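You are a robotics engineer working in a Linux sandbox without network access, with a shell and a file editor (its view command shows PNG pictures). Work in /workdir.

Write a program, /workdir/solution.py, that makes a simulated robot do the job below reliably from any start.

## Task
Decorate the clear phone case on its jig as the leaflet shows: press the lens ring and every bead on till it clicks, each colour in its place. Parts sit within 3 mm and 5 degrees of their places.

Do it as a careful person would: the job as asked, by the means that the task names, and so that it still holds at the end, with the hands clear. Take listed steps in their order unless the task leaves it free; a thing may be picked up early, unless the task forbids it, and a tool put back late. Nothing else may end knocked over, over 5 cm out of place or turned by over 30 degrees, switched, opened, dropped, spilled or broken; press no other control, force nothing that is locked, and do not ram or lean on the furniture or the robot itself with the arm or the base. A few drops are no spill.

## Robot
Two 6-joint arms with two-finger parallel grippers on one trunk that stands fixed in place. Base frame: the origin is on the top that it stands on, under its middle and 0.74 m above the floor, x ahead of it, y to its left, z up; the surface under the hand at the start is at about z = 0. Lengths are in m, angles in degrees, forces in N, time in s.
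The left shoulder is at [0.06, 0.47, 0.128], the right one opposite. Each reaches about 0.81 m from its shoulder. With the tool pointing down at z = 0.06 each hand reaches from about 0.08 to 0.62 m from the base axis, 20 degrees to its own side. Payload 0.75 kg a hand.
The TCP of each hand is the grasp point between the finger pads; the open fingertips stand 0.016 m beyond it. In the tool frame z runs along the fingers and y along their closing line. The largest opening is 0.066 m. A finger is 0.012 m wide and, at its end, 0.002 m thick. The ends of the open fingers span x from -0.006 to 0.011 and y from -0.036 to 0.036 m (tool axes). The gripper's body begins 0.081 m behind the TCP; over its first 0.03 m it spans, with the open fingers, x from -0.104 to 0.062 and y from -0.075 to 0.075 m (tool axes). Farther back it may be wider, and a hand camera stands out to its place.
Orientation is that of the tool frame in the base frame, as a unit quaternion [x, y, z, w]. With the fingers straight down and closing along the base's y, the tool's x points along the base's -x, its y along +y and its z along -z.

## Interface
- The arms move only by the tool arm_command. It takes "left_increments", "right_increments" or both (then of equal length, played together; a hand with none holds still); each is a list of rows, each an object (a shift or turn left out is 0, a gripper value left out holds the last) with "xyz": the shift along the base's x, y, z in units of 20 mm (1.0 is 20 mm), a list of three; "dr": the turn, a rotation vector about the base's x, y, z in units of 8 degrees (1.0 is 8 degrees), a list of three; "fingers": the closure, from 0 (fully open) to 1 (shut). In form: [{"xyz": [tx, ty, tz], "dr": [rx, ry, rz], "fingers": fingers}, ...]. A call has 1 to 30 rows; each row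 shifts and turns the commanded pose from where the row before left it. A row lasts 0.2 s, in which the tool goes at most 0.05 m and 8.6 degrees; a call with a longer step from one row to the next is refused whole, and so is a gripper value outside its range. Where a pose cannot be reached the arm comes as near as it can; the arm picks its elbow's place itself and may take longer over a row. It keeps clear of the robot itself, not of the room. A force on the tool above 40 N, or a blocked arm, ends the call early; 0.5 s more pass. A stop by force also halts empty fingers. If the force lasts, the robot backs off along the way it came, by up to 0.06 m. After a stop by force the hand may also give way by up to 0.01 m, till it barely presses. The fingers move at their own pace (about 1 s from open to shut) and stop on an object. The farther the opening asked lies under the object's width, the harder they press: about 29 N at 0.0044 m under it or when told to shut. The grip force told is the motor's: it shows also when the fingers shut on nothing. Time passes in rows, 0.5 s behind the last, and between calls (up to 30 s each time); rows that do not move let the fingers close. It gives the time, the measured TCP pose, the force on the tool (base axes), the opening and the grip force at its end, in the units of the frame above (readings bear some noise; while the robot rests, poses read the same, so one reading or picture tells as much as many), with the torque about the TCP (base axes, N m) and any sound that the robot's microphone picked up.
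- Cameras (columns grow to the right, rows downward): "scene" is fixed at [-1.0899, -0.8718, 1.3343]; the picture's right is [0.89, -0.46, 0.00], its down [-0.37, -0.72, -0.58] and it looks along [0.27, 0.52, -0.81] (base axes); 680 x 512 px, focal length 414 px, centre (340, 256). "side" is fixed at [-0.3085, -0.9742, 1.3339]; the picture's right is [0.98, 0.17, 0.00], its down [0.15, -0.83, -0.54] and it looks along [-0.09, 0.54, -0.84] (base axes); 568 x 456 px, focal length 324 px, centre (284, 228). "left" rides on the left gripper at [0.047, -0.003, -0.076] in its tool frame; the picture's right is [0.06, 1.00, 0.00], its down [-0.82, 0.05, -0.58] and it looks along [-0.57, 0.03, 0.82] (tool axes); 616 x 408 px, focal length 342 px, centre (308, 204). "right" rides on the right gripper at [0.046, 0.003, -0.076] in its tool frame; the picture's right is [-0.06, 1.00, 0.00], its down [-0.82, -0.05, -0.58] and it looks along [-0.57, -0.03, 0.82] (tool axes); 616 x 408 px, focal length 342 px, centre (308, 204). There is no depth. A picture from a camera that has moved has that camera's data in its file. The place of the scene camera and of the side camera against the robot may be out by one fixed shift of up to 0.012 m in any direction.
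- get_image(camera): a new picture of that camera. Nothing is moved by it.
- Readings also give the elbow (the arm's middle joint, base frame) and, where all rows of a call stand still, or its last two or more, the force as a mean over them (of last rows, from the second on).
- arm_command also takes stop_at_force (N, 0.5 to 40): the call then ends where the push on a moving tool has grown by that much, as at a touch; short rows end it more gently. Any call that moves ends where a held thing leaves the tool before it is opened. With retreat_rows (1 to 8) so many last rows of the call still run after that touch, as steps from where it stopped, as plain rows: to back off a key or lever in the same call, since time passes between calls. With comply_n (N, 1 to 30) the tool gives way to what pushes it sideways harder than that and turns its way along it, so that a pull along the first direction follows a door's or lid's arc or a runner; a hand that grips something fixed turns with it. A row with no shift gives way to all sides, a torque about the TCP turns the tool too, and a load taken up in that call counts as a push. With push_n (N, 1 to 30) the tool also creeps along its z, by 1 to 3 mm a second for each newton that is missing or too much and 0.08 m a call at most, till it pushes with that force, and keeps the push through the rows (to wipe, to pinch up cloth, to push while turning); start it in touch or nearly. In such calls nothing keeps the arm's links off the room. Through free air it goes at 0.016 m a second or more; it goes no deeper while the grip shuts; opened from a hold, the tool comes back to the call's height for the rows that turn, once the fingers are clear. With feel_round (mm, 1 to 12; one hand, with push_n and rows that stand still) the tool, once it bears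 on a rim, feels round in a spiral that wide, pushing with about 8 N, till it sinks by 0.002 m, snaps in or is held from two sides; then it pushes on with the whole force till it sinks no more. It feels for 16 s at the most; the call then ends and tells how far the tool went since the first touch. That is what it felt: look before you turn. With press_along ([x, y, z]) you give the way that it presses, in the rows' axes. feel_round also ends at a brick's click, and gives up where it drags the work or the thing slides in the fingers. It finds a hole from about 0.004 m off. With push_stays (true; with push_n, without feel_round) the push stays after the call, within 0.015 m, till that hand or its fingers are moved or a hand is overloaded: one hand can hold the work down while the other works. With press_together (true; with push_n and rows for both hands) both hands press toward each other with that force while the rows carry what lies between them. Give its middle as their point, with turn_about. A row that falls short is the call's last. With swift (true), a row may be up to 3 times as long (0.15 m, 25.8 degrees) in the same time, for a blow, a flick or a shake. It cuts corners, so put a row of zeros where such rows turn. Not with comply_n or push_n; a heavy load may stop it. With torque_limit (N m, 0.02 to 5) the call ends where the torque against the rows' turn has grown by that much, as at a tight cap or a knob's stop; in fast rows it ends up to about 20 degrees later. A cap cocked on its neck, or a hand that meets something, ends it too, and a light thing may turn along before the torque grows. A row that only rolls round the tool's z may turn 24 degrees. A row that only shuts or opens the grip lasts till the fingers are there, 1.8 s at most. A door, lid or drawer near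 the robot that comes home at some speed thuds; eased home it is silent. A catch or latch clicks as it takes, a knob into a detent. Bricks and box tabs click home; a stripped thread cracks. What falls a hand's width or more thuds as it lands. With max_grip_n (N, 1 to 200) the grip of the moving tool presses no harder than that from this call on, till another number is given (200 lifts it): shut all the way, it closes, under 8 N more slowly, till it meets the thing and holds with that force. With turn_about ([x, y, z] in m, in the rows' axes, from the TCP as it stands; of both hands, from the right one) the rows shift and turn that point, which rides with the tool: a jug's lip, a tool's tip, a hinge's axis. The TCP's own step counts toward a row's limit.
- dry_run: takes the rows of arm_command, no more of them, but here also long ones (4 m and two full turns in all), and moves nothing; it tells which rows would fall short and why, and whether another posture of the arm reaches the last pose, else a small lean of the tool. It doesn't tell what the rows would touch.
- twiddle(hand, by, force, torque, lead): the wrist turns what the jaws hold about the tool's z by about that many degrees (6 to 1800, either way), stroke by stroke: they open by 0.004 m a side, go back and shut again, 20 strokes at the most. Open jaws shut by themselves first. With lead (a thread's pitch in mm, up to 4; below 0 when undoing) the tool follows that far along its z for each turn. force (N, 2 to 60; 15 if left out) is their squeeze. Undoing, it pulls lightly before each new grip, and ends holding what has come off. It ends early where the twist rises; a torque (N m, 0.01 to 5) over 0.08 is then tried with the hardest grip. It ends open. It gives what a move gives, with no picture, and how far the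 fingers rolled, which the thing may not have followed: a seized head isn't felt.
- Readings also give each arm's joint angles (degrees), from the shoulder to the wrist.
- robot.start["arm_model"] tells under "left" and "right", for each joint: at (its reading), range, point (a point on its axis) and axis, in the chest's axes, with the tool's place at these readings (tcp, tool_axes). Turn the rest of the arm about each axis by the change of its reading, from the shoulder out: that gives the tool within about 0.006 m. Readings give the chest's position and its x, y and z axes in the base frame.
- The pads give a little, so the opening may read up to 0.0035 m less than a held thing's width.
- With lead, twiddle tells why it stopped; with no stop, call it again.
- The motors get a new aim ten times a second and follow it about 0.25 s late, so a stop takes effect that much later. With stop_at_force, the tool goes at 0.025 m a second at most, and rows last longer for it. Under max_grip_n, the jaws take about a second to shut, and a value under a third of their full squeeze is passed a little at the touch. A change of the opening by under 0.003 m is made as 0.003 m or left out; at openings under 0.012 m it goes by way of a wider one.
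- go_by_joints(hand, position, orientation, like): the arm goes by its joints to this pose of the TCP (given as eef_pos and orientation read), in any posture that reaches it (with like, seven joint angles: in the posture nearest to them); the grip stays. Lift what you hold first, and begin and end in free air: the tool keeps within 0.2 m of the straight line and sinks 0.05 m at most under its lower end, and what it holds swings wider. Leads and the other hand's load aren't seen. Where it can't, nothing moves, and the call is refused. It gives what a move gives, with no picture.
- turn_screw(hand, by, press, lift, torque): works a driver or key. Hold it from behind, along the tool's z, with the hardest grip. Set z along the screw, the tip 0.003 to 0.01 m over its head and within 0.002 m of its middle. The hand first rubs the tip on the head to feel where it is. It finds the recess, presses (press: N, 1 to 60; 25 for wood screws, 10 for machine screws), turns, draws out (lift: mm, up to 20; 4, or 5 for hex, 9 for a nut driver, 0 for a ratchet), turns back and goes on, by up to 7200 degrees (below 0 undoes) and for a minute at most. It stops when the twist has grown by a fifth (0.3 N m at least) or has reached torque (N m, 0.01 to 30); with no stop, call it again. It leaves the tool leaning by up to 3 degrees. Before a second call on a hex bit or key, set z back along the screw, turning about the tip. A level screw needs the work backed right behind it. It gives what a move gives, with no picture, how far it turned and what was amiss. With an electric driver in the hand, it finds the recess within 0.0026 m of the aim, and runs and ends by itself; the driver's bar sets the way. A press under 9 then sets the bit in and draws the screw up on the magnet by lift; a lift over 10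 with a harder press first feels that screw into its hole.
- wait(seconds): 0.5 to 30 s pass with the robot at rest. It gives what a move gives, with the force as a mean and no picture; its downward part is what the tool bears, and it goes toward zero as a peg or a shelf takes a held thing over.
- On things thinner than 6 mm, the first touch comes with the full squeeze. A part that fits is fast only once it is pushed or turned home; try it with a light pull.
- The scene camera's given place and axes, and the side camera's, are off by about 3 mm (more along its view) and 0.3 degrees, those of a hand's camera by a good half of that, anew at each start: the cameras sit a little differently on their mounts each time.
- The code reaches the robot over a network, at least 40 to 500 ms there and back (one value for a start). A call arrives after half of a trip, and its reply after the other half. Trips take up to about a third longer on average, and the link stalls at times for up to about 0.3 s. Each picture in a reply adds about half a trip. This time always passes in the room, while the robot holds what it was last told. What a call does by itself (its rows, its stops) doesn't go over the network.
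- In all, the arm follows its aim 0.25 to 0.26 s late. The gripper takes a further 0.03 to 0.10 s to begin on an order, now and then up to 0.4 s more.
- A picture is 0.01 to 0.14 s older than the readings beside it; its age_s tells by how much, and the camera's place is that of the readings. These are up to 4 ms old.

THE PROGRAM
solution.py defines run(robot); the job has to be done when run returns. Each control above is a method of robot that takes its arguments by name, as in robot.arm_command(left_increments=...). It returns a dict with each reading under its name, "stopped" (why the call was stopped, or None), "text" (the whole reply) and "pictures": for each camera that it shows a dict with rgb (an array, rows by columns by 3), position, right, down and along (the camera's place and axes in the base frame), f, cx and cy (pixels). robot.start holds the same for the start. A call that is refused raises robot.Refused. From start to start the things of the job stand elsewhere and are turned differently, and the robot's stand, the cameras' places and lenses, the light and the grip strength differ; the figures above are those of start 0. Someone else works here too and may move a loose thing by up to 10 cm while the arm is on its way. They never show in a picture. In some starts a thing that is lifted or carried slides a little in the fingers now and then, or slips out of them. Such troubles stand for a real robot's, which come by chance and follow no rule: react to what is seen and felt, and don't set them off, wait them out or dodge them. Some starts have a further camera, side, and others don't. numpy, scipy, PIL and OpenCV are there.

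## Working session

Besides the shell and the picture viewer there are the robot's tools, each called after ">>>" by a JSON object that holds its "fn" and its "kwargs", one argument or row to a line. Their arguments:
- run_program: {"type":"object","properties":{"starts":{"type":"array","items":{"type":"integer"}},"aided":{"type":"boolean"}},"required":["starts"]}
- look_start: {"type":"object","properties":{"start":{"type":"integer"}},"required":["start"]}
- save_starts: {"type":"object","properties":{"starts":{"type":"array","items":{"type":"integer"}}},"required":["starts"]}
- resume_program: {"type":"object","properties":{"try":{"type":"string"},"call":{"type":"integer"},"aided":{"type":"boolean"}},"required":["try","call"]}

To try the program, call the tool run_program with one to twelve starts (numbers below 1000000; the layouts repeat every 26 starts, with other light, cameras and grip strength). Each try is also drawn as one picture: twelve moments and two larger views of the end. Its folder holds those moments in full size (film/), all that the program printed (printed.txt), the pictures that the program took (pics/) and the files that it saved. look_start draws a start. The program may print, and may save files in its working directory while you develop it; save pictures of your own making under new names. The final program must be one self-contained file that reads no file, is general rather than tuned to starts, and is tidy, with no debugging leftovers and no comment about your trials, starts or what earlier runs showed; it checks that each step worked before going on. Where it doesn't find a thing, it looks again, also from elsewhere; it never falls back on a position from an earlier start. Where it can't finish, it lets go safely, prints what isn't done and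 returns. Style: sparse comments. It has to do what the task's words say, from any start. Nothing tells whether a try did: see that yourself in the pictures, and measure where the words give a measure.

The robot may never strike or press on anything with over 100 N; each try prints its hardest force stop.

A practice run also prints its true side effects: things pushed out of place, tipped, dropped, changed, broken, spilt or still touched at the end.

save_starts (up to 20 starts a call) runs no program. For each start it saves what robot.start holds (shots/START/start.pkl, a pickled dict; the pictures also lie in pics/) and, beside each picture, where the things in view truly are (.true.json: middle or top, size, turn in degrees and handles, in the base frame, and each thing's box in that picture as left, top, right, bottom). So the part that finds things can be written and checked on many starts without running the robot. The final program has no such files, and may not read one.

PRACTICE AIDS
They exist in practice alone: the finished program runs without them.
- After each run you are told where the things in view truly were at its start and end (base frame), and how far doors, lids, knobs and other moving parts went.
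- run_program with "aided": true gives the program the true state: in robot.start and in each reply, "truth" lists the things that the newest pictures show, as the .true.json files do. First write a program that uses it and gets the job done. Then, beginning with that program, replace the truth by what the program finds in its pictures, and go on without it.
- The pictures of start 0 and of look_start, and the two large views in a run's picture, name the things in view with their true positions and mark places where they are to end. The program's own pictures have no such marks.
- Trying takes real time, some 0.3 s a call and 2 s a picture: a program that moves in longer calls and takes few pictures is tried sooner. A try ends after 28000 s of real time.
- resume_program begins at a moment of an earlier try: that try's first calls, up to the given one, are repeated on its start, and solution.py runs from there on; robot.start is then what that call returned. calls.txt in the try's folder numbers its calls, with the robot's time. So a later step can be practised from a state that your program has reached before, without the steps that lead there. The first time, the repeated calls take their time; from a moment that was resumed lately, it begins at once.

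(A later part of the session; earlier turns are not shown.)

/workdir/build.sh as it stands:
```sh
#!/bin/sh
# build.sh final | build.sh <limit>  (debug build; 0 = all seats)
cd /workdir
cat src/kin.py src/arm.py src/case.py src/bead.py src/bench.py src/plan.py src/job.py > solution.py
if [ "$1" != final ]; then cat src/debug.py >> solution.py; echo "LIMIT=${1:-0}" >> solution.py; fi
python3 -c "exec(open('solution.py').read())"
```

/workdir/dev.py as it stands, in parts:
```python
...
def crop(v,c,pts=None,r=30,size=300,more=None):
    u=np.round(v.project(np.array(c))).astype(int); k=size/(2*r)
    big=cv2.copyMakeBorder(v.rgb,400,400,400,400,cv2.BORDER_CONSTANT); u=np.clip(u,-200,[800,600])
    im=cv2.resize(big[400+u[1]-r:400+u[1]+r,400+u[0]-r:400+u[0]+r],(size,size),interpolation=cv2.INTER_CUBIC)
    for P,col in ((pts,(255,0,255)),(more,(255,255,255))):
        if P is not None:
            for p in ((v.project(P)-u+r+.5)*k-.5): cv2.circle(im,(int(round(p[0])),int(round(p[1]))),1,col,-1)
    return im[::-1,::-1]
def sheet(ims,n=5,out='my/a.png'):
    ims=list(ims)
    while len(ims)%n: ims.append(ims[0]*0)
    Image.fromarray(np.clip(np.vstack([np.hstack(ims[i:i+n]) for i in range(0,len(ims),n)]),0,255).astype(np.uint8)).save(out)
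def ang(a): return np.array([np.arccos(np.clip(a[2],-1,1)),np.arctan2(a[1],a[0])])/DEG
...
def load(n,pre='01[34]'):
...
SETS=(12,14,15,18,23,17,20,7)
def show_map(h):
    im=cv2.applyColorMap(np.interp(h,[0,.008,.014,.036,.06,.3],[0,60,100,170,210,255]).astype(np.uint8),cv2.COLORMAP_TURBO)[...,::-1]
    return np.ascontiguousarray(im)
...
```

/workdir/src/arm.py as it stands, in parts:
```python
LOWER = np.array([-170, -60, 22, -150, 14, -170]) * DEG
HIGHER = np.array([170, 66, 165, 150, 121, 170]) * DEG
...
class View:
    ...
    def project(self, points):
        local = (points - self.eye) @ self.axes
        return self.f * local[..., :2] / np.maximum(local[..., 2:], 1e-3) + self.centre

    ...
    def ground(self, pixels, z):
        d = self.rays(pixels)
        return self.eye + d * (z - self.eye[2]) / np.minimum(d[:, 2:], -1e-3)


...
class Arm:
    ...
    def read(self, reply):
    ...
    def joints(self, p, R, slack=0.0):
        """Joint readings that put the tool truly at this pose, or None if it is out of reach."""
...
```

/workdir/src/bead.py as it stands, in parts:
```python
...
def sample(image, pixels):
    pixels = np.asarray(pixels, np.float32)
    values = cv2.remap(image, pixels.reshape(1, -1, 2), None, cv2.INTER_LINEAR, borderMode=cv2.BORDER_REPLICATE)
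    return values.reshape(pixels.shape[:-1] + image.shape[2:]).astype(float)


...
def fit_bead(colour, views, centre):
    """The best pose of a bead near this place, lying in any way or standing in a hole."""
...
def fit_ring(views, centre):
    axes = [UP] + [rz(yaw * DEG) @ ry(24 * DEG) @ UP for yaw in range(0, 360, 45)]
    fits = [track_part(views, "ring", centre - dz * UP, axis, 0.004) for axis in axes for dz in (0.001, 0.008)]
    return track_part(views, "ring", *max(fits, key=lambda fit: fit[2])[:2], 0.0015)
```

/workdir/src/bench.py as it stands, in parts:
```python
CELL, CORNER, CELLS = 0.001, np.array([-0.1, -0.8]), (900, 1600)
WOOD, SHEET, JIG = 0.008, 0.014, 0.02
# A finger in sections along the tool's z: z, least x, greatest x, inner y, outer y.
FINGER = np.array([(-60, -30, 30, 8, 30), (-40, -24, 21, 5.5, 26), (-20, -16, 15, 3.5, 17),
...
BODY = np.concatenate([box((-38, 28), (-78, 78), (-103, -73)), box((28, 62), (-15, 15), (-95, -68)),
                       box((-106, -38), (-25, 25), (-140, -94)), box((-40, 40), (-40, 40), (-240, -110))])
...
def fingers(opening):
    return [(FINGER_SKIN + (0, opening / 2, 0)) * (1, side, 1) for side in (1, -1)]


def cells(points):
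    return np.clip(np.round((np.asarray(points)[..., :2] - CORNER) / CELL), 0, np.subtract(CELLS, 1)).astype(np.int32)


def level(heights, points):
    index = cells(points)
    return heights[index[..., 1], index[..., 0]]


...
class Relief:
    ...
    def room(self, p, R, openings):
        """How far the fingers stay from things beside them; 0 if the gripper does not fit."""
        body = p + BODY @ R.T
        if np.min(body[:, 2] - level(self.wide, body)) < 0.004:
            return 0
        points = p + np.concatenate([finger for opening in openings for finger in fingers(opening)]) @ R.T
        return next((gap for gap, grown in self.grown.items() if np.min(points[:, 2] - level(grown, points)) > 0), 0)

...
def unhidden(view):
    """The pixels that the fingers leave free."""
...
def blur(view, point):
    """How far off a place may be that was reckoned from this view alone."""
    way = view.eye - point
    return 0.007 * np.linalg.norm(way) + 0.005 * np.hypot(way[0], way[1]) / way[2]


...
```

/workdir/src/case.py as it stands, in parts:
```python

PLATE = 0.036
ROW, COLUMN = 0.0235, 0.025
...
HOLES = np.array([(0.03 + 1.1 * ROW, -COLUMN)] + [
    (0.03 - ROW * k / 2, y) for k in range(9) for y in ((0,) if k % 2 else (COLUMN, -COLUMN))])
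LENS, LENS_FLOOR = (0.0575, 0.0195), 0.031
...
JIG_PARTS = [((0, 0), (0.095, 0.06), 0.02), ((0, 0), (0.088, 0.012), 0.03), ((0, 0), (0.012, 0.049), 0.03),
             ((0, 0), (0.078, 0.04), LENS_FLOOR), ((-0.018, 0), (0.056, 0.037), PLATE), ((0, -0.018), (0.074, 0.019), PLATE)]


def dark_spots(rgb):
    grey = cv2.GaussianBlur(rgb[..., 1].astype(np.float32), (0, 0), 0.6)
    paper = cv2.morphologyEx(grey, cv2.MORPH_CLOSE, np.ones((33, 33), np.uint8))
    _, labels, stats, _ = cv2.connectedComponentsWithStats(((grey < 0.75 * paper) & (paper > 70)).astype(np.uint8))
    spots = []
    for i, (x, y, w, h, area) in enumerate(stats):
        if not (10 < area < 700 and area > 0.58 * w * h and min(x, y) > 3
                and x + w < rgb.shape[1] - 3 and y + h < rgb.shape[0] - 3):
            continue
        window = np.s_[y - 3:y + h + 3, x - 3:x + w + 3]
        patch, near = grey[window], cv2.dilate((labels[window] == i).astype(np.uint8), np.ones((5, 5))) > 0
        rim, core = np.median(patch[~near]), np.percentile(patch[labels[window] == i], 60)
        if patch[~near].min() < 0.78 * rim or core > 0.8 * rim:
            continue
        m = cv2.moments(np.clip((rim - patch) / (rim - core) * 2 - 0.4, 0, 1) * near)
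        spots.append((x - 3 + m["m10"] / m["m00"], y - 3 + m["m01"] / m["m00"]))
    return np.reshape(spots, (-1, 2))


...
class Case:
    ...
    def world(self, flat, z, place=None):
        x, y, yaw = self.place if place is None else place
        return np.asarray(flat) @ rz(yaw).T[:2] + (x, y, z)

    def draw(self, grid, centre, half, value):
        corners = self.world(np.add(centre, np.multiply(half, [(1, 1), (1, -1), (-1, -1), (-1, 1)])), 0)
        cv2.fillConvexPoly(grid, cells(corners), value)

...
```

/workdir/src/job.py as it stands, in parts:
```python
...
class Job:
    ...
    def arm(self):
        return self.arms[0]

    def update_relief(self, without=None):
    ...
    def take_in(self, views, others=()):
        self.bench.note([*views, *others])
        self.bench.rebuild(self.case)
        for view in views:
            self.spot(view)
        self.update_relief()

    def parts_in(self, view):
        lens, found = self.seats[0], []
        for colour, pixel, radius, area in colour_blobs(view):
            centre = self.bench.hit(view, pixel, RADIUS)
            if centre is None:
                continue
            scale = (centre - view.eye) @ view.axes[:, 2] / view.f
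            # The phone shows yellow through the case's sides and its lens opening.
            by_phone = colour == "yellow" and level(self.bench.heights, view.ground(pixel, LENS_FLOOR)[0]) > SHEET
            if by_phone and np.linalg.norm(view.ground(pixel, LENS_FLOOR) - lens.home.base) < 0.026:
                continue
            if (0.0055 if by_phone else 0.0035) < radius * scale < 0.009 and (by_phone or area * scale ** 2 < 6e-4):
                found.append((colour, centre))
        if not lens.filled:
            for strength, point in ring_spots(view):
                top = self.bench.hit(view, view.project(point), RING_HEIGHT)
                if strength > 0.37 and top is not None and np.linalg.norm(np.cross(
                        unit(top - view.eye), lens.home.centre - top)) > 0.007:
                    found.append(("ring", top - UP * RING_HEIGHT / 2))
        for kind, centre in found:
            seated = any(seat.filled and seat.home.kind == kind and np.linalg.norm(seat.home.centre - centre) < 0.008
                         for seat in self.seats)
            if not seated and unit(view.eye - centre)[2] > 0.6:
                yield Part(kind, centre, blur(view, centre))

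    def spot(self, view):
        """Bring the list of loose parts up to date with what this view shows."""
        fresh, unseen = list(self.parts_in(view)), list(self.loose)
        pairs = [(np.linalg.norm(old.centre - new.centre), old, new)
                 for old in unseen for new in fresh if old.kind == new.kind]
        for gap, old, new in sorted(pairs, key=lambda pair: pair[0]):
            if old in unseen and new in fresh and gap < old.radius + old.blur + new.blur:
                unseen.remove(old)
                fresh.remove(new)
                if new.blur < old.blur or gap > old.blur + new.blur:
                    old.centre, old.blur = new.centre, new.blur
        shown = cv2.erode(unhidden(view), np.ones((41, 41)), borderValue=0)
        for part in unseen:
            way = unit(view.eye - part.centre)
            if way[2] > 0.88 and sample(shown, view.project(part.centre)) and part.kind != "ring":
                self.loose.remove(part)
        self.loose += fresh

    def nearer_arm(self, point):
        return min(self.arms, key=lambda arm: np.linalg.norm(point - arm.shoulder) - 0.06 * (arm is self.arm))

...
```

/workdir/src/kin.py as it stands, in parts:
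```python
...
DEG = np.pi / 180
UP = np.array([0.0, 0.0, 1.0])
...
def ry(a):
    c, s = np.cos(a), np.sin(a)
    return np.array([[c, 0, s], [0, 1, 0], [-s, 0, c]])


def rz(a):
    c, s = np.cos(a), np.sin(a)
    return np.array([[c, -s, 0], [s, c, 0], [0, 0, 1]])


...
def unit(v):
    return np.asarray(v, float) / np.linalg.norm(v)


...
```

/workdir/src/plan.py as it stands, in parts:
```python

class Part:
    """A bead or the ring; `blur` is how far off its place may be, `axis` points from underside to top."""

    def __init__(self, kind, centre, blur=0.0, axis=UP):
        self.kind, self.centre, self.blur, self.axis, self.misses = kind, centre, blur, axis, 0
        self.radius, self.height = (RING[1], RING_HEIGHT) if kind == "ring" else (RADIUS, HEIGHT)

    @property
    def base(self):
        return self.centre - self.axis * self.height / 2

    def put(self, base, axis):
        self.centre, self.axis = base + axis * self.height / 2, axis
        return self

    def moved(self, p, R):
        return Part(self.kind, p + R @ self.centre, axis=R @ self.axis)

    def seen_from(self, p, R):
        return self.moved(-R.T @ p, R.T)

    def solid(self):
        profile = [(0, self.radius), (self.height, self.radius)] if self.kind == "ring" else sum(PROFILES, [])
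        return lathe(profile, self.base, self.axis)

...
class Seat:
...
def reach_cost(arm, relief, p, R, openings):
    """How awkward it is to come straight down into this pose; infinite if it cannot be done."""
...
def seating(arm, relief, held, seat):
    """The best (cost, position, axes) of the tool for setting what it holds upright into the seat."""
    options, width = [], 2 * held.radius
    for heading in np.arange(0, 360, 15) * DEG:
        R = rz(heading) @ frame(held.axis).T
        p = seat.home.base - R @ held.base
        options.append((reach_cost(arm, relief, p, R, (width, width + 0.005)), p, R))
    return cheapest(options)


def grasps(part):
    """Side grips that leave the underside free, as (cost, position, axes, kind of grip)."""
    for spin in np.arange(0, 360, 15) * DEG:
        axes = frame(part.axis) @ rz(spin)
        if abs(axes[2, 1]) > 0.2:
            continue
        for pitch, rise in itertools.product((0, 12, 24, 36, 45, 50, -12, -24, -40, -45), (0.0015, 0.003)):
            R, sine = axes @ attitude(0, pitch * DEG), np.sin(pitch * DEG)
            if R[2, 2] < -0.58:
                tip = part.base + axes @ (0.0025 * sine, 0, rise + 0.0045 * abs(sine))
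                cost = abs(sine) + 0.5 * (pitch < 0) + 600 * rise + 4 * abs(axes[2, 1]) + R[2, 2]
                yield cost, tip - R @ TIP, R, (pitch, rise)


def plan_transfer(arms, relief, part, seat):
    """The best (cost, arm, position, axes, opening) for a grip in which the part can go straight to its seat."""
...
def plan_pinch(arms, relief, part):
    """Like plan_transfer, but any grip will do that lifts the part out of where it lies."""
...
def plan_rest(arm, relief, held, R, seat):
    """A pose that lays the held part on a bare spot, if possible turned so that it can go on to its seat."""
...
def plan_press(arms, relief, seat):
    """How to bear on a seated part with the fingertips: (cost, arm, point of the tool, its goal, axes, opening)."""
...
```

```bash
cd /workdir && cat >> dev.py <<'E'
class FakeRobot:
    def __init__(s,n): s.start=pickle.load(open(f'/workdir/shots/{n}/start.pkl','rb'))
PATTERN=[dict(p='purple',y='yellow',g='green',r='red',b='blue')[c] for c in 'pygrgybygrgyyrg']
def att(R): return np.array([np.arctan2(-R[0,1],R[1,1])/DEG,np.arcsin(-R[2,0])/DEG]).round()
E
cat > z13.py <<'E'
from dev import *
for n in SETS:
    S=load(n); J=Job(FakeRobot(n)); J.case=S['C']; J.arms[1].cal,J.arms[0].cal=S['cals']
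    J.seats=[Seat('ring',J.case.world(LENS,LENS_FLOOR),'ring')]; t=time.time(); J.take_in(S['survey'],S['cal']); t1=time.time()-t
    J.seats+=[Seat(c,J.case.world(h,PLATE),'') for h,c in zip(HOLES,PATTERN)]
    print(n,round(t1,1),''.join(sorted(p.kind[0].upper() if p.kind=='ring' else p.kind[0] for p in J.loose)))
    for t,vs in S['part']:
        c=S['to'](t['centre']); kind='ring' if 'ring' in t['name'] else t['name'].split()[0]
        p=min([p for p in J.loose if p.kind==kind],key=lambda p:np.linalg.norm(p.centre-c))
        b,a,s=fit_ring(vs,p.centre) if kind=='ring' else fit_bead(kind,vs,p.centre)
        if kind!='ring': a=rz(np.arctan2(a[1],a[0]))@ry(t['tilt']*DEG)@UP
        p.put(c-.0045*a-UP*.0003,a); p.ok=1
    out=[]; t=time.time()
    for seat in J.seats:
        ps=[p for p in J.loose if p.kind==seat.home.kind and hasattr(p,'ok')]
        if not ps: out.append('?'); continue
        p=min(ps,key=lambda p:np.linalg.norm(p.centre-J.arm.shoulder)); 
        if J.nearer_arm(p.centre) is not J.arm: J.arms.reverse()
        J.update_relief(p); d=plan_transfer(J.arms,J.relief,p,seat); o=''
        if d: o='%s%d:%.1f'%(d[1].name[0],att(d[3])[1],d[0])
        else:
            d=plan_pinch(J.arms,J.relief,p); o='PINCH%s'%(d and round(d[0],1))
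            if d:
                held=p.seen_from(d[2],d[3]); r=plan_rest(d[1],J.relief,held,d[3],seat); e=r and plan_transfer(J.arms,J.relief,held.moved(*r),seat); o+='>%s(%d)'%(e and round(e[0],1),ang(p.axis)[0])
        pr=plan_press(J.arms,J.relief,seat); out.append(o+('' if pr and pr[0]<1.5 else '[P%s]'%(pr and round(pr[0],1))))
        J.loose.remove(p); seat.filled=True
    print('  ',round(time.time()-t),' '.join(out))
E
python3 z13.py
```

```text
12 4.1 Rbgggggprrryyyyyyyyyyyy
   72 PINCH9.7>None(1) PINCH6.4>2.1(90) r-40:2.1 PINCH7.4>2.1(90) r50:3.3 r-40:2.3 PINCHNone PINCH6.5>2.1(90) PINCH6.4>2.1(90) PINCH6.2>None(146) r45:3.6 l0:1.0 l45:2.7 PINCH6.4>2.1(90) PINCH6.4>2.1(90) l45:2.8
14 4.9 Rbgggggprrryyyyyyyy
   45 PINCH10.2>None(15) PINCH6.8>3.1(99) r0:1.0 PINCH6.7>2.3(90) PINCH9.9>2.1(90) PINCH7.6>2.1(90) l45:3.2 r0:1.0 PINCH6.3>2.3(90) PINCH6.4>2.2(90) l-45:2.2 PINCH9.2>2.1(90) l-45:2.2 PINCH6.4>2.1(90) PINCH6.3>2.2(90) PINCH7.4>2.6(90)
15 4.6 Rbgggggprrrryyyyyyyyyyyyy
   64 PINCH9.6>None(0) r-40:2.2 PINCH8.8>2.2(90) r50:2.7 PINCH6.4>2.2(90) r-40:2.2 PINCHNone PINCH7.7>2.3(90) PINCHNone PINCH6.3>2.1(90) PINCH5.3>2.1(90) PINCH6.4>2.1(90) PINCH5.3>2.1(90) PINCH7.3>2.1(90) PINCHNone PINCH6.4>2.6(90)
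18 3.8 Rbgggggprrryyyyyyy
   11 l35:3.7 PINCH7.9>2.1(90) PINCH7.6>2.1(90) r45:2.7 l-40:2.3 PINCH6.4>2.2(90) PINCH6.3>2.2(90) PINCH7.1>2.3(90) PINCH8.2>2.1(90) PINCH8.3>2.2(90) PINCH7.7>2.2(90) PINCH6.1>2.2(90) l-40:2.2 PINCH6.4>2.1(90) PINCH6.4>2.1(90) PINCH8.8>2.1(90)
23 3.7 Rbgggggprrryyyyyyyyyyyy
   59 PINCH9.6>5.4(0) PINCH6.3>2.3(90) PINCH6.7>2.3(90) PINCH8.3>2.3(90) PINCH6.4>2.1(90) r48:7.0 r-40:2.7 r0:1.0 PINCH7.1>2.1(90) PINCH7.3>2.1(90) l-40:2.2 l-45:2.5 PINCH6.3>2.1(90) r45:3.3 PINCH6.8>2.4(90) PINCH6.4>2.6(90)
17 4.1 Rbgggggprrryyyyyyyyyy
   7 r36:5.2 PINCHNone r-40:2.1 PINCH6.3>2.2(90) l45:2.7 l45:3.1 PINCH5.7>2.3(90) r0:1.0 PINCH6.4>2.2(90) r-40:2.3 PINCH6.7>2.1(90) PINCH6.3>2.4(90) l-40:2.7 PINCH6.1>2.1(90) PINCH6.4>2.3(90) PINCH6.3>2.6(90)
20 4.9 Rbgggggprrryyyyyyyyyy
   8 l45:5.2 r0:1.0 r0:1.0 r-40:2.3 l-45:2.4 PINCH6.7>2.1(90) l-40:2.4 r-45:2.2 PINCH6.7>2.1(90) PINCH6.5>2.1(90) PINCH6.3>2.1(90) PINCH6.3>2.1(90) l45:4.7 PINCH6.5>2.1(90) PINCH9.3>2.1(90) PINCH7.8>2.1(90)
7 5.0 Rbgggggprrryyyyyyyyyyy
   13 r10:5.0 PINCH7.4>2.1(90) PINCHNone PINCH6.9>2.2(90) l-40:2.1 l0:1.0 PINCH6.4>2.2(90) PINCH6.3>2.1(90) PINCH7.7>2.1(90) r-45:2.1 PINCH9.0>None(118) PINCH6.3>2.1(90) PINCH6.5>2.2(90) PINCH9.4>None(106) PINCH6.3>2.2(90) l45:6.0
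```

```bash
cd /workdir && cat > z14.py <<'E'
from dev import *
ims=[]
for n in (12,15,18):
    S=load(n); J=Job(FakeRobot(n)); J.case=S['C']; J.arms[1].cal,J.arms[0].cal=S['cals']
    J.seats=[Seat('ring',J.case.world(LENS,LENS_FLOOR),'ring')]; J.take_in(S['survey'],S['cal'])
    T=[S['to'](t['centre']) for t in S['truth'].values() if t['name'].endswith('bead') or 'lens ring'==t['name']]
    for v in S['survey']:
        for p in J.parts_in(v):
            if min(np.linalg.norm(p.centre-c) for c in T)>.007: print(n,p.kind,(p.centre-J.case.world((0,0),0))*1000); ims.append(crop(v,p.centre,p.centre[None],size=150))
sheet(ims,10)
J.loose=[]; J.update_relief(); arm=J.arms[1]
for c in (J.case.world((-.14,-.1),.0067),J.case.world((0,-.3),.0067),J.case.world((.07,-.17),.0147)):
  print(c)
  for pitch in (45,50,-40,-45):
    o=''
    for h in range(0,360,15):
        part=Part('red',c,axis=rz(h*DEG)[:,0])
        for cost,p,R,g in grasps(part):
            if g!=(pitch,.0015): continue
            q=arm.joints(p,R,9); body=p+BODY@R.T
            o+=' '+('far' if q is None else 'q%d '%np.argmin(np.minimum(q-LOWER,HIGHER-q)) if arm.joints(p,R) is None else 'up ' if arm.joints(p+.06*UP,R) is None else 'bod' if np.min(body[:,2]-level(J.relief.wide,body))<.004 else 'fin' if not J.relief.room(p,R,(.0134,.02)) else ' . ')
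    print('%3d'%pitch,o)
E
python3 z14.py
```

```text
12 yellow [ 39.03 -39.95  26.7 ]
12 yellow [ 25.83 -40.73  26.7 ]
12 yellow [ 57.22 -39.58  26.7 ]
12 yellow [  76.38 -116.01   14.7 ]
12 yellow [-35.08 -37.94  26.7 ]
12 yellow [-57.96 -38.11  26.7 ]
12 yellow [-47.11 -38.17  26.7 ]
12 yellow [33.77 39.1  26.7 ]
12 yellow [27.15 38.41 26.7 ]
12 yellow [-56.93  38.95  26.7 ]
12 yellow [-57.94  39.53  26.7 ]
12 yellow [-37.36  39.43  26.7 ]
12 yellow [-48.22  39.43  26.7 ]
15 yellow [ 24.18 -37.69  26.7 ]
15 yellow [-23.12 -37.23  26.7 ]
15 yellow [ 39.61 -38.82  26.7 ]
15 yellow [ 26.87 -38.73  26.7 ]
15 yellow [-60.16 -38.2   26.7 ]
15 yellow [-43.72 -39.2   26.7 ]
15 yellow [-57.84 -39.23  26.7 ]
15 yellow [ 34.48 -40.13  26.7 ]
15 yellow [  24.57 -103.73   20.7 ]
15 yellow [29.5  37.29 26.7 ]
15 yellow [25.77 37.57 26.7 ]
15 yellow [-60.01  38.52  26.7 ]
15 yellow [-48.18  38.38  26.7 ]
15 yellow [-38.18  38.31  26.7 ]
18 yellow [-36.61 -38.67  26.7 ]
18 yellow [-43.95  98.97  14.7 ]
18 yellow [36.45 37.85 26.7 ]
18 yellow [26.04 38.5  26.7 ]
[ 0.19 -0.02  0.01]
 45  bod bod up  q4  far far far q4  bod bod bod bod bod bod bod bod  .  q3   .  bod bod bod bod bod
 50   .  bod bod up  q4  far q4  up  bod bod bod bod bod bod bod bod q4  q4   .   .   .   .   .   . 
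-40  bod bod up  far far far far far up  bod bod bod bod bod bod bod  .  q3   .   .  bod bod bod bod
-45   .  bod up  q4  far far far q4  bod bod bod bod bod bod bod bod  .  q3   .   .   .   .   .   . 
[ 0.33 -0.22  0.01]
 45   .   .   .  bod bod bod bod bod bod bod  .   .   .   .  bod q3  bod bod bod bod bod bod bod  . 
 50   .   .   .   .   .   .   .   .   .   .   .   .   .   .  q4  q3  bod bod bod bod bod bod bod  . 
-40   .   .  q5  q5  bod bod bod bod bod bod bod  .   .   .   .  q3  bod bod bod bod bod bod bod  . 
-45   .   .  q5  q5   .   .   .   .   .   .   .   .   .   .   .  q3   .   .   .   .   .   .   .   . 
[ 0.4  -0.09  0.01]
 45  far far far far far far far q1  bod bod bod bod bod bod bod q4  q4   .   .   .   .  bod bod bod
 50  far far far far far far far up  bod bod  .   .   .   .   .  q4  q4   .   .   .   .  bod bod bod
-40  far far far far far far far far  .   .   .   .   .   .   .  q3  up   .   .   .   .  bod bod q1 
-45  far far far far far far far q1   .   .   .   .   .   .   .  q4  q4   .   .   .   .  bod bod bod
```

View /workdir/my/a.png

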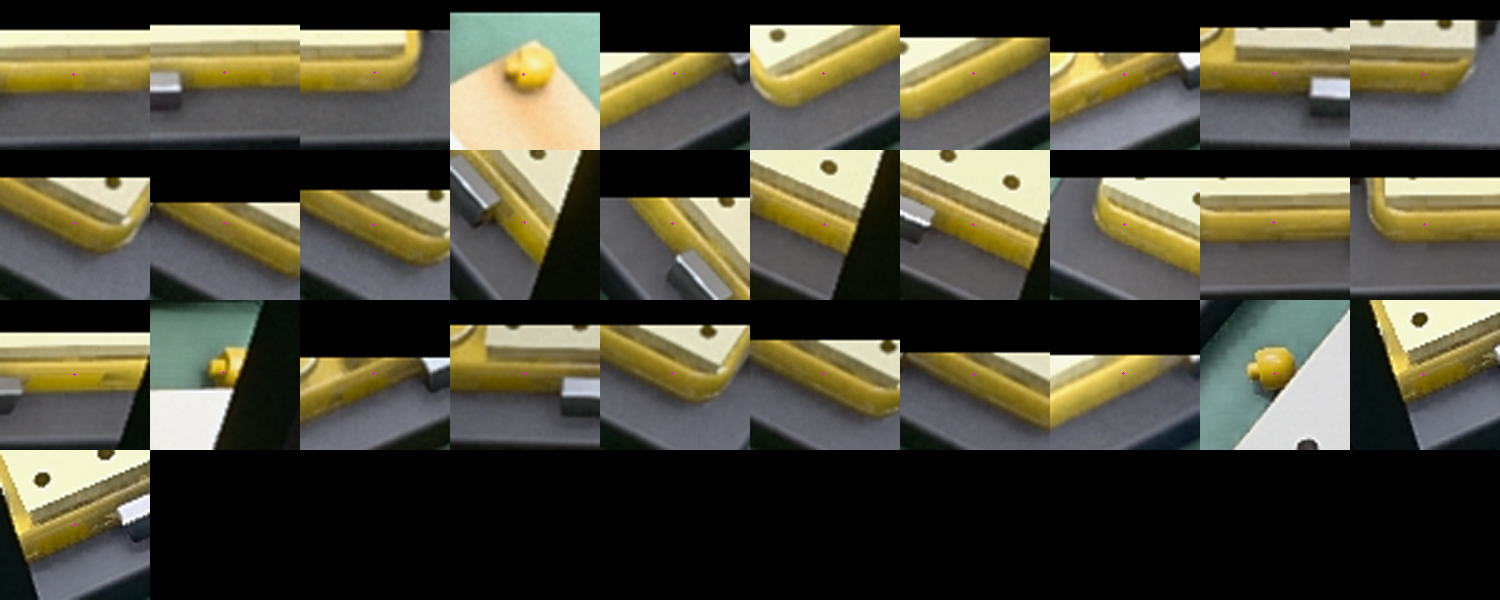

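```bash
cd /workdir && python3 - <<'E'
s=open('src/plan.py').read()
s=s.replace("for pitch, rise in itertools.product((0, 12, 24, 36, 45, 50, -12, -24, -40, -45), (0.0015, 0.003)):","for pitch, rise in itertools.product(PITCHES, (0.0015, 0.003)):")
s=s.replace('''

class Part:''','''

# Angles between the fingers and a part's axis that a grip may have.
PITCHES = (-50, -45, -40, -24, -12, 0, 12, 24, 36, 48, 54, 60, 66)


class Part:''',1)
open('src/plan.py','w').write(s)
s=open('src/job.py').read()
a=s.index("            # The phone shows yellow"); b=s.index("        if not lens.filled")
s=s[:a]+'''            # The phone shows yellow through the case's sides and round its lens.
            outside = self.case.outside(centre) if colour == "yellow" else 1
            if outside < 0.0035 and centre[2] < PLATE:
                continue
            if 0.0055 < radius * scale < 0.009 if outside < 0.012 else (
                    0.0035 < radius * scale < 0.009 and area * scale ** 2 < 6e-4):
                found.append((colour, centre))
'''+s[b:]
s=s.replace('''            if not seated and unit(view.eye - centre)[2] > 0.6:
                yield Part(kind, centre, blur(view, centre))''','''            if not seated and unit(view.eye - centre)[2] > 0.6:
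                yield Part(kind, centre, blur(view, centre) + 0.004 * (not sample(shown, view.project(centre))))''')
s=s.replace("def parts_in(self, view):","def parts_in(self, view, shown):")
s=s.replace('''        shown = cv2.erode(unhidden(view), np.ones((41, 41)), borderValue=0)
''','').replace('''        fresh, unseen = list(self.parts_in(view)), list(self.loose)
''','''        shown = cv2.erode(unhidden(view), np.ones((31, 31)), borderValue=0)
        fresh, unseen = list(self.parts_in(view, shown)), list(self.loose)
''')
open('src/job.py','w').write(s)
s=open('src/case.py').read()
s=s.replace('''    def draw(self, grid''','''    def outside(self, point):
        """How far the point lies beyond the case's outline."""
        return np.max(np.abs((point - self.world((0, 0), 0)) @ rz(self.place[2]))[:2] - CASE_HALF)

    def draw(self, grid''').replace("(0.078, 0.04), LENS_FLOOR","CASE_HALF, LENS_FLOOR").replace("PLATE = 0.036","PLATE, CASE_HALF = 0.036, (0.078, 0.0395)")
open('src/case.py','w').write(s)
E
python3 z13.py
```

```text
12 4.8 Rbgggggprrryyyyyyyy
   86 PINCH9.7>None(1) PINCH6.4>2.1(90) r-36:2.1 PINCH7.4>2.1(90) r-30:2.8 r-30:2.2 PINCHNone PINCH6.5>2.1(90) PINCH6.4>2.2(90) PINCH6.2>None(146) l-24:2.8 l0:1.0 l-36:2.2 PINCH6.4>2.2(90) PINCH6.4>2.1(90) l-42:2.7
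14 4.1 Rbgggggprrryyyyy
   52 PINCH10.2>None(15) PINCH6.8>2.3(99) r0:1.0 PINCH6.7>2.2(90) PINCH9.9>2.1(90) PINCH7.6>2.1(90) l-30:2.7 r0:1.0 r-30:3.6 PINCH6.4>2.2(90) l-42:2.2 PINCH9.2>2.1(90) l50:2.7 PINCH6.4>2.1(90) PINCH6.3>2.2(90) PINCH7.4>2.7(90)
15 4.6 Rbgggggprrrryyyyyyyy
   78 PINCH9.6>None(0) r-36:2.2 PINCH8.8>2.2(90) r-24:2.4 r-30:4.4 r-36:2.2 PINCHNone PINCH7.7>2.2(90) PINCHNone PINCH6.3>2.1(90) PINCH5.3>2.1(90) PINCH6.4>2.1(90) l-30:2.7 PINCH7.3>2.1(90) PINCHNone PINCH6.4>2.5(90)
18 4.6 Rbgggggprrryyyyy
   14 l35:3.7 PINCH7.9>2.1(90) PINCH7.6>2.1(90) r-30:2.3 l-36:2.3 PINCH6.4>2.1(90) l-24:2.6 PINCH7.1>2.1(90) PINCH8.2>2.1(90) PINCH8.3>2.1(90) PINCH7.7>2.1(90) PINCH6.1>2.2(90) l-30:2.2 r-30:3.4 PINCH6.4>2.2(90) PINCH8.8>2.1(90)
23 4.2 Rbgggggprrryyyyyy
   80 PINCH9.6>5.4(0) PINCH6.3>2.2(90) PINCH6.7>2.2(90) PINCH8.3>2.2(90) PINCH6.4>2.1(90) r43:7.0 r-36:2.7 r0:1.0 PINCH7.1>2.1(90) PINCH7.3>2.1(90) l-36:2.4 l-24:2.4 PINCH6.3>2.7(90) l-24:2.7 PINCH6.8>2.3(90) PINCH6.4>2.6(90)
17 4.4 Rbgggggprrryyyyy
   11 r36:5.2 PINCHNone r-36:2.2 r40:2.7 l40:2.7 l-24:2.7 PINCH5.7>2.2(90) r0:1.0 PINCH6.4>2.2(90) r-42:2.3 PINCH6.7>2.1(90) PINCH6.3>2.3(90) l-30:2.7 PINCH6.1>2.1(90) PINCH6.4>2.3(90) PINCH6.3>3.1(90)
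20 4.5 Rbgggggprrryyyyyy
   64 PINCH9.7>None(0) r0:1.0 r0:1.0 r-36:2.3 l-42:2.5 l-24:3.1 l-42:2.4 r-42:2.2 PINCH6.7>2.1(90) PINCH6.4>2.1(90) PINCH6.3>2.1(90) PINCH6.3>2.1(90) l-24:2.3 PINCH6.5>2.1(90) PINCH9.3>2.1(90) PINCH7.8>2.6(90)
7 4.4 Rbgggggprrryyyyyyy
   11 r10:5.0 PINCH7.4>2.1(90) PINCHNone PINCH6.9>2.2(90) l-42:2.1 l0:1.0 PINCH6.4>2.2(90) PINCH6.3>2.1(90) PINCH7.7>2.1(90) r-42:2.1 PINCH9.0>None(118) l-24:2.2 l-24:4.0 l-40:3.0 PINCH6.3>2.1(90) l45:6.0
```

```bash
cd /workdir && cat > z15.py <<'E'
from dev import *
def setup(n):
    S=load(n); J=Job(FakeRobot(n)); J.case=S['C']; J.arms[1].cal,J.arms[0].cal=S['cals']
    J.seats=[Seat('ring',J.case.world(LENS,LENS_FLOOR),'ring')]; J.take_in(S['survey'],S['cal'])
    J.seats+=[Seat(c,J.case.world(h,PLATE),'') for h,c in zip(HOLES,PATTERN)]
    for t,vs in S['part']:
        c=S['to'](t['centre']); kind='ring' if 'ring' in t['name'] else t['name'].split()[0]
        p=min([p for p in J.loose if p.kind==kind],key=lambda p:np.linalg.norm(p.centre-c))
        b,a,s=fit_ring(vs,p.centre) if kind=='ring' else fit_bead(kind,vs,p.centre)
        a=rz(np.arctan2(a[1],a[0]))@ry(t['tilt']*DEG)@UP
        p.put(c-.0045*a-UP*.0003,a); p.ok=1
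    print(n,[(p.kind,((p.centre-J.case.world((0,0),0))*1000).round()) for p in J.loose if not hasattr(p,'ok')])
    J.loose=[p for p in J.loose if hasattr(p,'ok')]; J.first_views=None; J.robot=None; J.relief=None
    for a in J.arms: a.robot=None
    return J
pickle.dump([setup(n) for n in SETS],open('my/jobs.pkl','wb'))
E
python3 z15.py; cat > z16.py <<'E'
from dev import *
from collections import Counter
def why(arm,relief,p,R,op):
    q=arm.joints(p,R,9); body=p+BODY@R.T
    pts=p+np.concatenate([f for o in op for f in fingers(o)])@R.T
    return 'fin' if np.min(pts[:,2]-level(relief.grown[.001],pts))<=0 else 'bod' if np.min(body[:,2]-level(relief.wide,body))<.004 else 'far' if q is None else 'q%d'%np.argmin(np.minimum(q-LOWER,HIGHER-q)) if arm.joints(p,R) is None else 'up' if arm.joints(p+.06*UP,R) is None else 'ok'
ims=[]; tally=Counter()
for n,J in zip(SETS,pickle.load(open('my/jobs.pkl','rb'))):
    out=[]
    for seat in J.seats:
        p=min([p for p in J.loose if p.kind==seat.home.kind],key=lambda p:np.linalg.norm(p.centre-J.arm.shoulder)); 
        if J.nearer_arm(p.centre) is not J.arm: J.arms.reverse()
        J.update_relief(p); d=plan_transfer(J.arms,J.relief,p,seat); w=2*p.radius
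        if not d:
            c=Counter((lambda a:a if a!='ok' else 'seat')(why(arm,J.relief,P,R,(w,w+.006))) for arm in J.arms for _,P,R,g in grasps(p))
            e=plan_pinch(J.arms,J.relief,p); k=next((k for k in ('seat','up','q1','q2','q3','q4','q5','far','bod','fin') if k in c),'tilt'); tally[k]+=1
            out.append(p.kind[:2]+':'+k+('' if e else '!NONE'))
            if not e or k=='fin':
                u=cells(p.centre); im=cv2.resize(show_map(J.relief.heights[u[1]-30:u[1]+30,u[0]-30:u[0]+30]),None,fx=2.5,fy=2.5,interpolation=0)
                for s in p.solid(): cv2.circle(im,(((s[:2]-CORNER)/CELL-u+30.5)*2.5).astype(int).tolist(),0,(255,255,255) if e else (255,0,0))
                ims.append(im)
        else: tally['ok']+=1
        J.loose.remove(p); seat.filled=True
    print(n,*out)
print(tally); sheet(ims,10)
E
python3 z16.py
```

```text
12 [('yellow', array([71., -2., 43.])), ('yellow', array([51., -2., 43.])), ('yellow', array([  84., -111.,   15.]))]
14 []
15 [('yellow', array([71.,  0., 43.])), ('yellow', array([  25., -104.,   21.])), ('yellow', array([-143.,  131.,    7.])), ('red', array([ 97., 107.,  15.]))]
18 []
23 [('yellow', array([53., -0., 43.]))]
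17 []
20 [('yellow', array([71., -2., 43.]))]
7 [('yellow', array([71., -3., 43.])), ('yellow', array([ -26., -122.,   21.]))]
12 ri:seat pu:fin gr:fin bl:fin ye:bod gr:tilt ye:fin re:bod
14 ri:seat pu:bod gr:fin re:fin gr:fin gr:bod gr:fin ye:fin re:up gr:fin
15 ri:seat ye:fin ye:fin bl:fin gr:bod re:bod gr:far ye:fin re:bod gr:fin
18 pu:fin ye:fin gr:fin bl:fin ye:fin gr:fin re:fin gr:bod re:bod gr:fin
23 ri:seat pu:bod ye:fin gr:fin re:seat ye:fin gr:fin ye:fin re:fin gr:bod
17 pu:fin!NONE ye:fin ye:up re:up gr:fin ye:bod re:bod gr:bod
20 ye:fin gr:fin re:bod gr:bod ye:fin re:fin gr:fin
7 pu:fin gr:fin ye:q5 bl:seat ye:fin re:fin re:bod
Counter({'ok': 58, 'fin': 41, 'bod': 17, 'seat': 6, 'up': 3, 'tilt': 1, 'far': 1, 'q5': 1})
```

View /workdir/my/a.png

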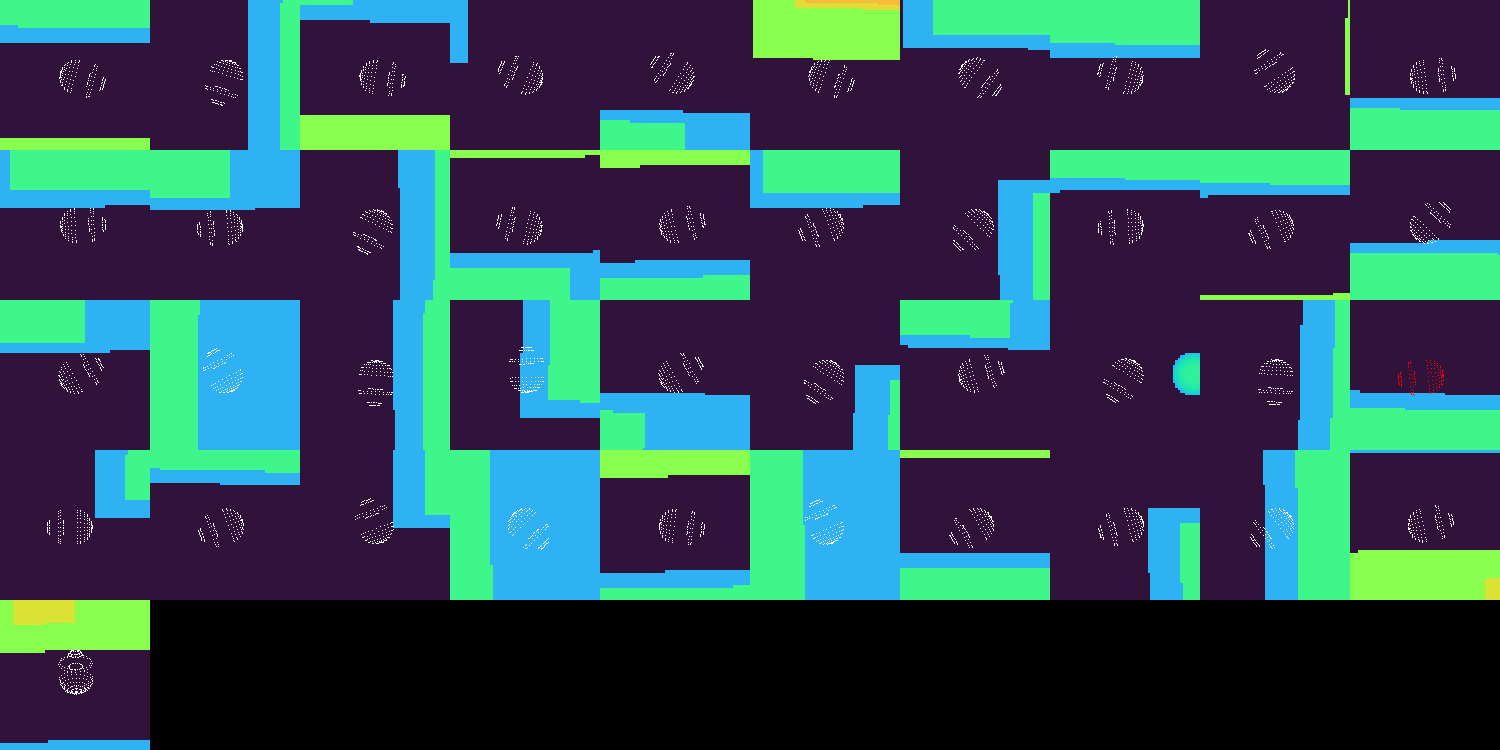

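```bash
cd /workdir && cat > z17.py <<'E'
from dev import *
Js=pickle.load(open('my/jobs.pkl','rb'))
J=Js[1]
for p in J.loose:
    if p.kind in('green','red'):
        J.update_relief(p); best=[]
        for _,P,R,g in grasps(p):
            pts=P+np.concatenate([f for o in (.0134,.0194) for f in fingers(o)])@R.T; d=pts[:,2]-level(J.relief.grown[.001],pts)
            best.append((d.min()*1000,g,(pts[d.argmin()]-p.centre)*1000))
        print(p.kind,p.centre*1000,ang(p.axis),len(best),max(best,key=lambda b:b[0]))
for J in Js:
  p=[p for p in J.loose if p.kind=='ring'][0]; J.update_relief(p); o=[]
  for arm in J.arms:
    for pitch in PITCHES[3:10]:
        P,R=[(P,R) for _,P,R,g in grasps(Part('ring',p.centre)) if g==(pitch,.003)][0]
        s=seating(arm,J.relief,Part('ring',p.centre).seen_from(P,R),J.seats[0]); o.append('%s%d:%s'%(arm.name[0],pitch,s and round(s[0],1)))
  print(*o)
E
python3 z17.py
```

```text
green [ 411.28 -193.36   14.7 ] [90.    4.47] 16 (np.float64(2.382452760534885), (66, 0.0015), array([ 2.78,  8.44, -4.32]))
green [303.32  79.08   6.7 ] [ 90.   173.05] 16 (np.float64(-9.76661407194199), (-50, 0.0015), array([-3.5 , 13.22, -2.47]))
red [389.7  132.21  14.7 ] [90.   64.31] 16 (np.float64(2.382452760534885), (66, 0.0015), array([-5.9 ,  6.64, -4.32]))
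green [ 360.29 -275.16    6.7 ] [90.  32.6] 16 (np.float64(-4.1344603276886085), (66, 0.0015), array([ 1.39, 18.63,  3.17]))
red [249.81  54.21   6.7 ] [  90.   -161.43] 16 (np.float64(-17.617546412450668), (66, 0.0015), array([-1.12, -7.44, -4.32]))
red [391.12 235.47  14.7 ] [ 90.   -18.71] 16 (np.float64(2.3824527605348833), (66, 0.0015), array([ 1.1 , -7.45, -4.32]))
green [243.92 248.53   6.7 ] [  90.   -144.27] 16 (np.float64(-7.10417855552017), (-50, 0.0015), array([  1.69, -16.27,   0.2 ]))
green [296.  246.2   6.7] [90.   14.59] 16 (np.float64(-6.383616656608675), (54, 0.003), array([ -1.2 , -11.89,   0.92]))
l-24:None l-12:None l0:None l12:None l24:None l36:None l48:None r-24:None r-12:None r0:None r12:None r24:None r36:None r48:None
l-24:1.0 l-12:None l0:None l12:None l24:1.0 l36:0.5 l48:0.5 r-24:None r-12:None r0:None r12:None r24:None r36:None r48:None
l-24:None l-12:None l0:None l12:None l24:None l36:None l48:None r-24:None r-12:None r0:None r12:None r24:None r36:None r48:None
l-24:1.0 l-12:None l0:None l12:None l24:1.0 l36:0.5 l48:1.0 r-24:None r-12:None r0:None r12:None r24:None r36:None r48:None
l-24:2.5 l-12:None l0:None l12:None l24:2.5 l36:2.5 l48:2.5 r-24:None r-12:None r0:None r12:None r24:None r36:None r48:None
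l-24:None l-12:None l0:None l12:None l24:None l36:2.5 l48:None r-24:None r-12:None r0:None r12:None r24:None r36:2.5 r48:None
l-24:0.5 l-12:None l0:None l12:None l24:0.5 l36:0.5 l48:0.5 r-24:None r-12:None r0:None r12:None r24:None r36:None r48:None
l-24:0.5 l-12:None l0:None l12:None l24:0.5 l36:0.5 l48:0.5 r-24:None r-12:None r0:None r12:None r24:None r36:2.5 r48:None
```

```bash
cd /workdir && python3 - <<'E'
s=open('src/plan.py').read()
s=s.replace("options.append((reach_cost(arm, relief, p, R, (width, width + 0.005)), p, R))","options.append((reach_cost(arm, relief, p + 0.001 * UP, R, (width, width + 0.002)), p, R))")
s=s.replace("itertools.product(PITCHES, (0.0015, 0.003))","itertools.product(PITCHES, (0.0015, 0.003, 0.0045)[:2 + (part.kind == \"ring\")])")
s=s.replace("tip = part.base + axes @ (0.0025 * sine, 0, rise + 0.0045 * abs(sine))","beyond = np.clip(0.006 * sine, -0.0022, 0.0022)\n                tip = part.base + axes @ (beyond, 0, rise + 0.0045 * abs(sine))")
open('src/plan.py','w').write(s)
s=open('src/job.py').read()
s=s.replace('''            outside = self.case.outside(centre) if colour == "yellow" else 1
            if outside < 0.0035 and centre[2] < PLATE:
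''','''            on_phone = view.ground(pixel, 0.027)[0]
            outside = self.case.outside(on_phone) if colour == "yellow" else 1
            if outside < 0.0035 and min(centre[2], level(self.bench.heights, on_phone)) < PLATE - 0.001:
''')
s=s.replace("pairs = [(np.linalg.norm(old.centre - new.centre), old, new)","pairs = [(np.linalg.norm((old.centre - new.centre)[:2]), old, new)")
open('src/job.py','w').write(s)
E
python3 z15.py; python3 z17.py | tail -8; python3 z16.py; ./build.sh 4
cat > z18.py <<'E'
from dev import *
S=load(7); C=S['C']; ims=[]
for v in S['cal'][:3]+S['cal'][9:12]:
    g=np.stack(np.meshgrid(np.arange(.1,-.1,-.00025),np.arange(.065,-.065,-.00025),indexing='ij'),-1)
    u=v.project(C.world(g,PLATE)).astype(np.float32); im=cv2.remap(v.rgb,u,None,cv2.INTER_CUBIC)
    for c,h,z in JIG_PARTS[4:]: cv2.rectangle(im,*[(int((.065-c[1]+s*h[1])*4000),int((.1-c[0]+s*h[0])*4000)) for s in (1,-1)],(255,0,255))
    ims.append(im)
sheet(ims[::2],3)
E
python3 z18.py
```

```text
12 [('yellow', array([  84., -111.,   15.]))]
14 []
15 [('yellow', array([-143.,  131.,    7.])), ('red', array([ 97., 107.,  15.]))]
18 []
23 []
17 []
20 []
7 [('yellow', array([ -26., -122.,   21.]))]
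l-24:0.4 l-12:1.1 l0:None l12:None l24:0.4 l36:0.5 l48:1.0 r-24:0.5 r-12:0.9 r0:None r12:0.9 r24:0.5 r36:0.5 r48:1.0
l-24:0.5 l-12:0.4 l0:None l12:0.4 l24:0.4 l36:0.5 l48:0.5 r-24:1.0 r-12:2.4 r0:None r12:2.4 r24:0.9 r36:1.0 r48:1.0
l-24:0.5 l-12:1.4 l0:None l12:0.9 l24:0.4 l36:0.4 l48:1.0 r-24:0.5 r-12:0.4 r0:2.4 r12:0.9 r24:0.5 r36:0.5 r48:1.0
l-24:0.5 l-12:0.4 l0:None l12:0.4 l24:0.4 l36:0.5 l48:0.5 r-24:0.9 r-12:None r0:None r12:None r24:0.9 r36:0.9 r48:2.7
l-24:1.0 l-12:1.6 l0:None l12:0.9 l24:0.9 l36:0.5 l48:0.5 r-24:1.0 r-12:0.9 r0:2.4 r12:0.9 r24:1.0 r36:0.5 r48:1.0
l-24:0.4 l-12:1.2 l0:None l12:0.9 l24:0.4 l36:0.4 l48:1.0 r-24:0.5 r-12:0.9 r0:2.4 r12:0.9 r24:0.5 r36:0.5 r48:1.0
l-24:0.5 l-12:0.4 l0:None l12:0.4 l24:0.5 l36:0.5 l48:0.1 r-24:0.9 r-12:2.4 r0:None r12:2.4 r24:0.9 r36:0.5 r48:1.0
l-24:0.1 l-12:0.4 l0:2.4 l12:0.4 l24:0.1 l36:0.5 l48:0.1 r-24:0.8 r-12:2.4 r0:2.4 r12:0.9 r24:0.4 r36:0.5 r48:1.0
12 pu:fin gr:fin bl:fin ye:bod gr:tilt ye:fin re:bod
14 pu:bod gr:fin re:fin gr:fin gr:bod gr:fin ye:fin re:up gr:fin
15 ye:fin ye:fin bl:fin gr:bod re:bod gr:far ye:fin re:bod gr:fin
18 pu:fin ye:fin gr:fin bl:fin ye:fin gr:fin re:fin gr:bod re:bod gr:fin
23 pu:bod ye:fin gr:fin re:seat ye:fin gr:fin ye:fin re:fin gr:bod
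17 pu:fin!NONE ye:fin ye:up re:up gr:fin ye:bod re:bod gr:bod
20 ye:fin gr:fin re:bod gr:bod ye:fin re:fin gr:fin
7 pu:fin gr:fin ye:fin ye:fin re:fin re:bod
Counter({'ok': 63, 'fin': 42, 'bod': 17, 'up': 3, 'tilt': 1, 'far': 1, 'seat': 1})
```

View /workdir/my/a.png

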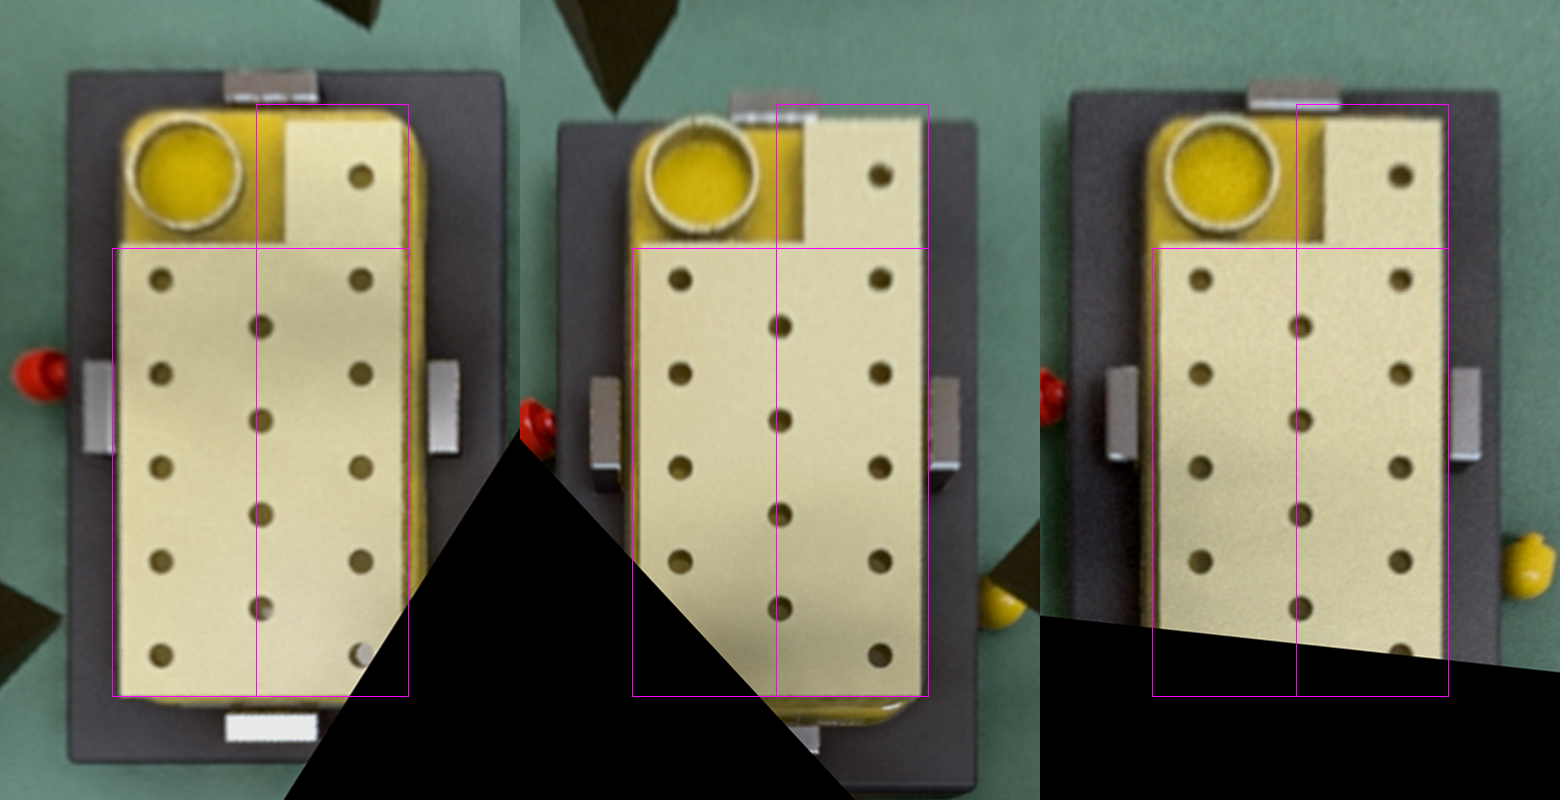

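```bash
cd /workdir && python3 - <<'E'
s=open('src/case.py').read()
a=s.index('JIG_PARTS'); b=s.index('def dark_spots')
s=s[:a]+'''JIG_PARTS = [((0, 0), (0.095, 0.06), JIG), ((0, 0), (0.088, 0.012), 0.03), ((0, 0), (0.012, 0.049), 0.03),
             ((0, 0), CASE_HALF, LENS_FLOOR), ((-0.0172, 0), (0.0567, 0.0355), PLATE),
             ((0, -0.0207), (0.07, 0.0147), PLATE)]


'''+s[b:]
s=s.replace("PLATE, CASE_HALF = 0.036, (0.078, 0.0395)","WOOD, SHEET, JIG, PLATE = 0.008, 0.014, 0.02, 0.036\nCASE_HALF = (0.078, 0.0395)")
open('src/case.py','w').write(s)
s=open('src/bench.py').read()
s=s.replace("WOOD, SHEET, JIG = 0.008, 0.014, 0.02\n","")
open('src/bench.py','w').write(s)
E
./build.sh 4
```

```text
(no output)
```

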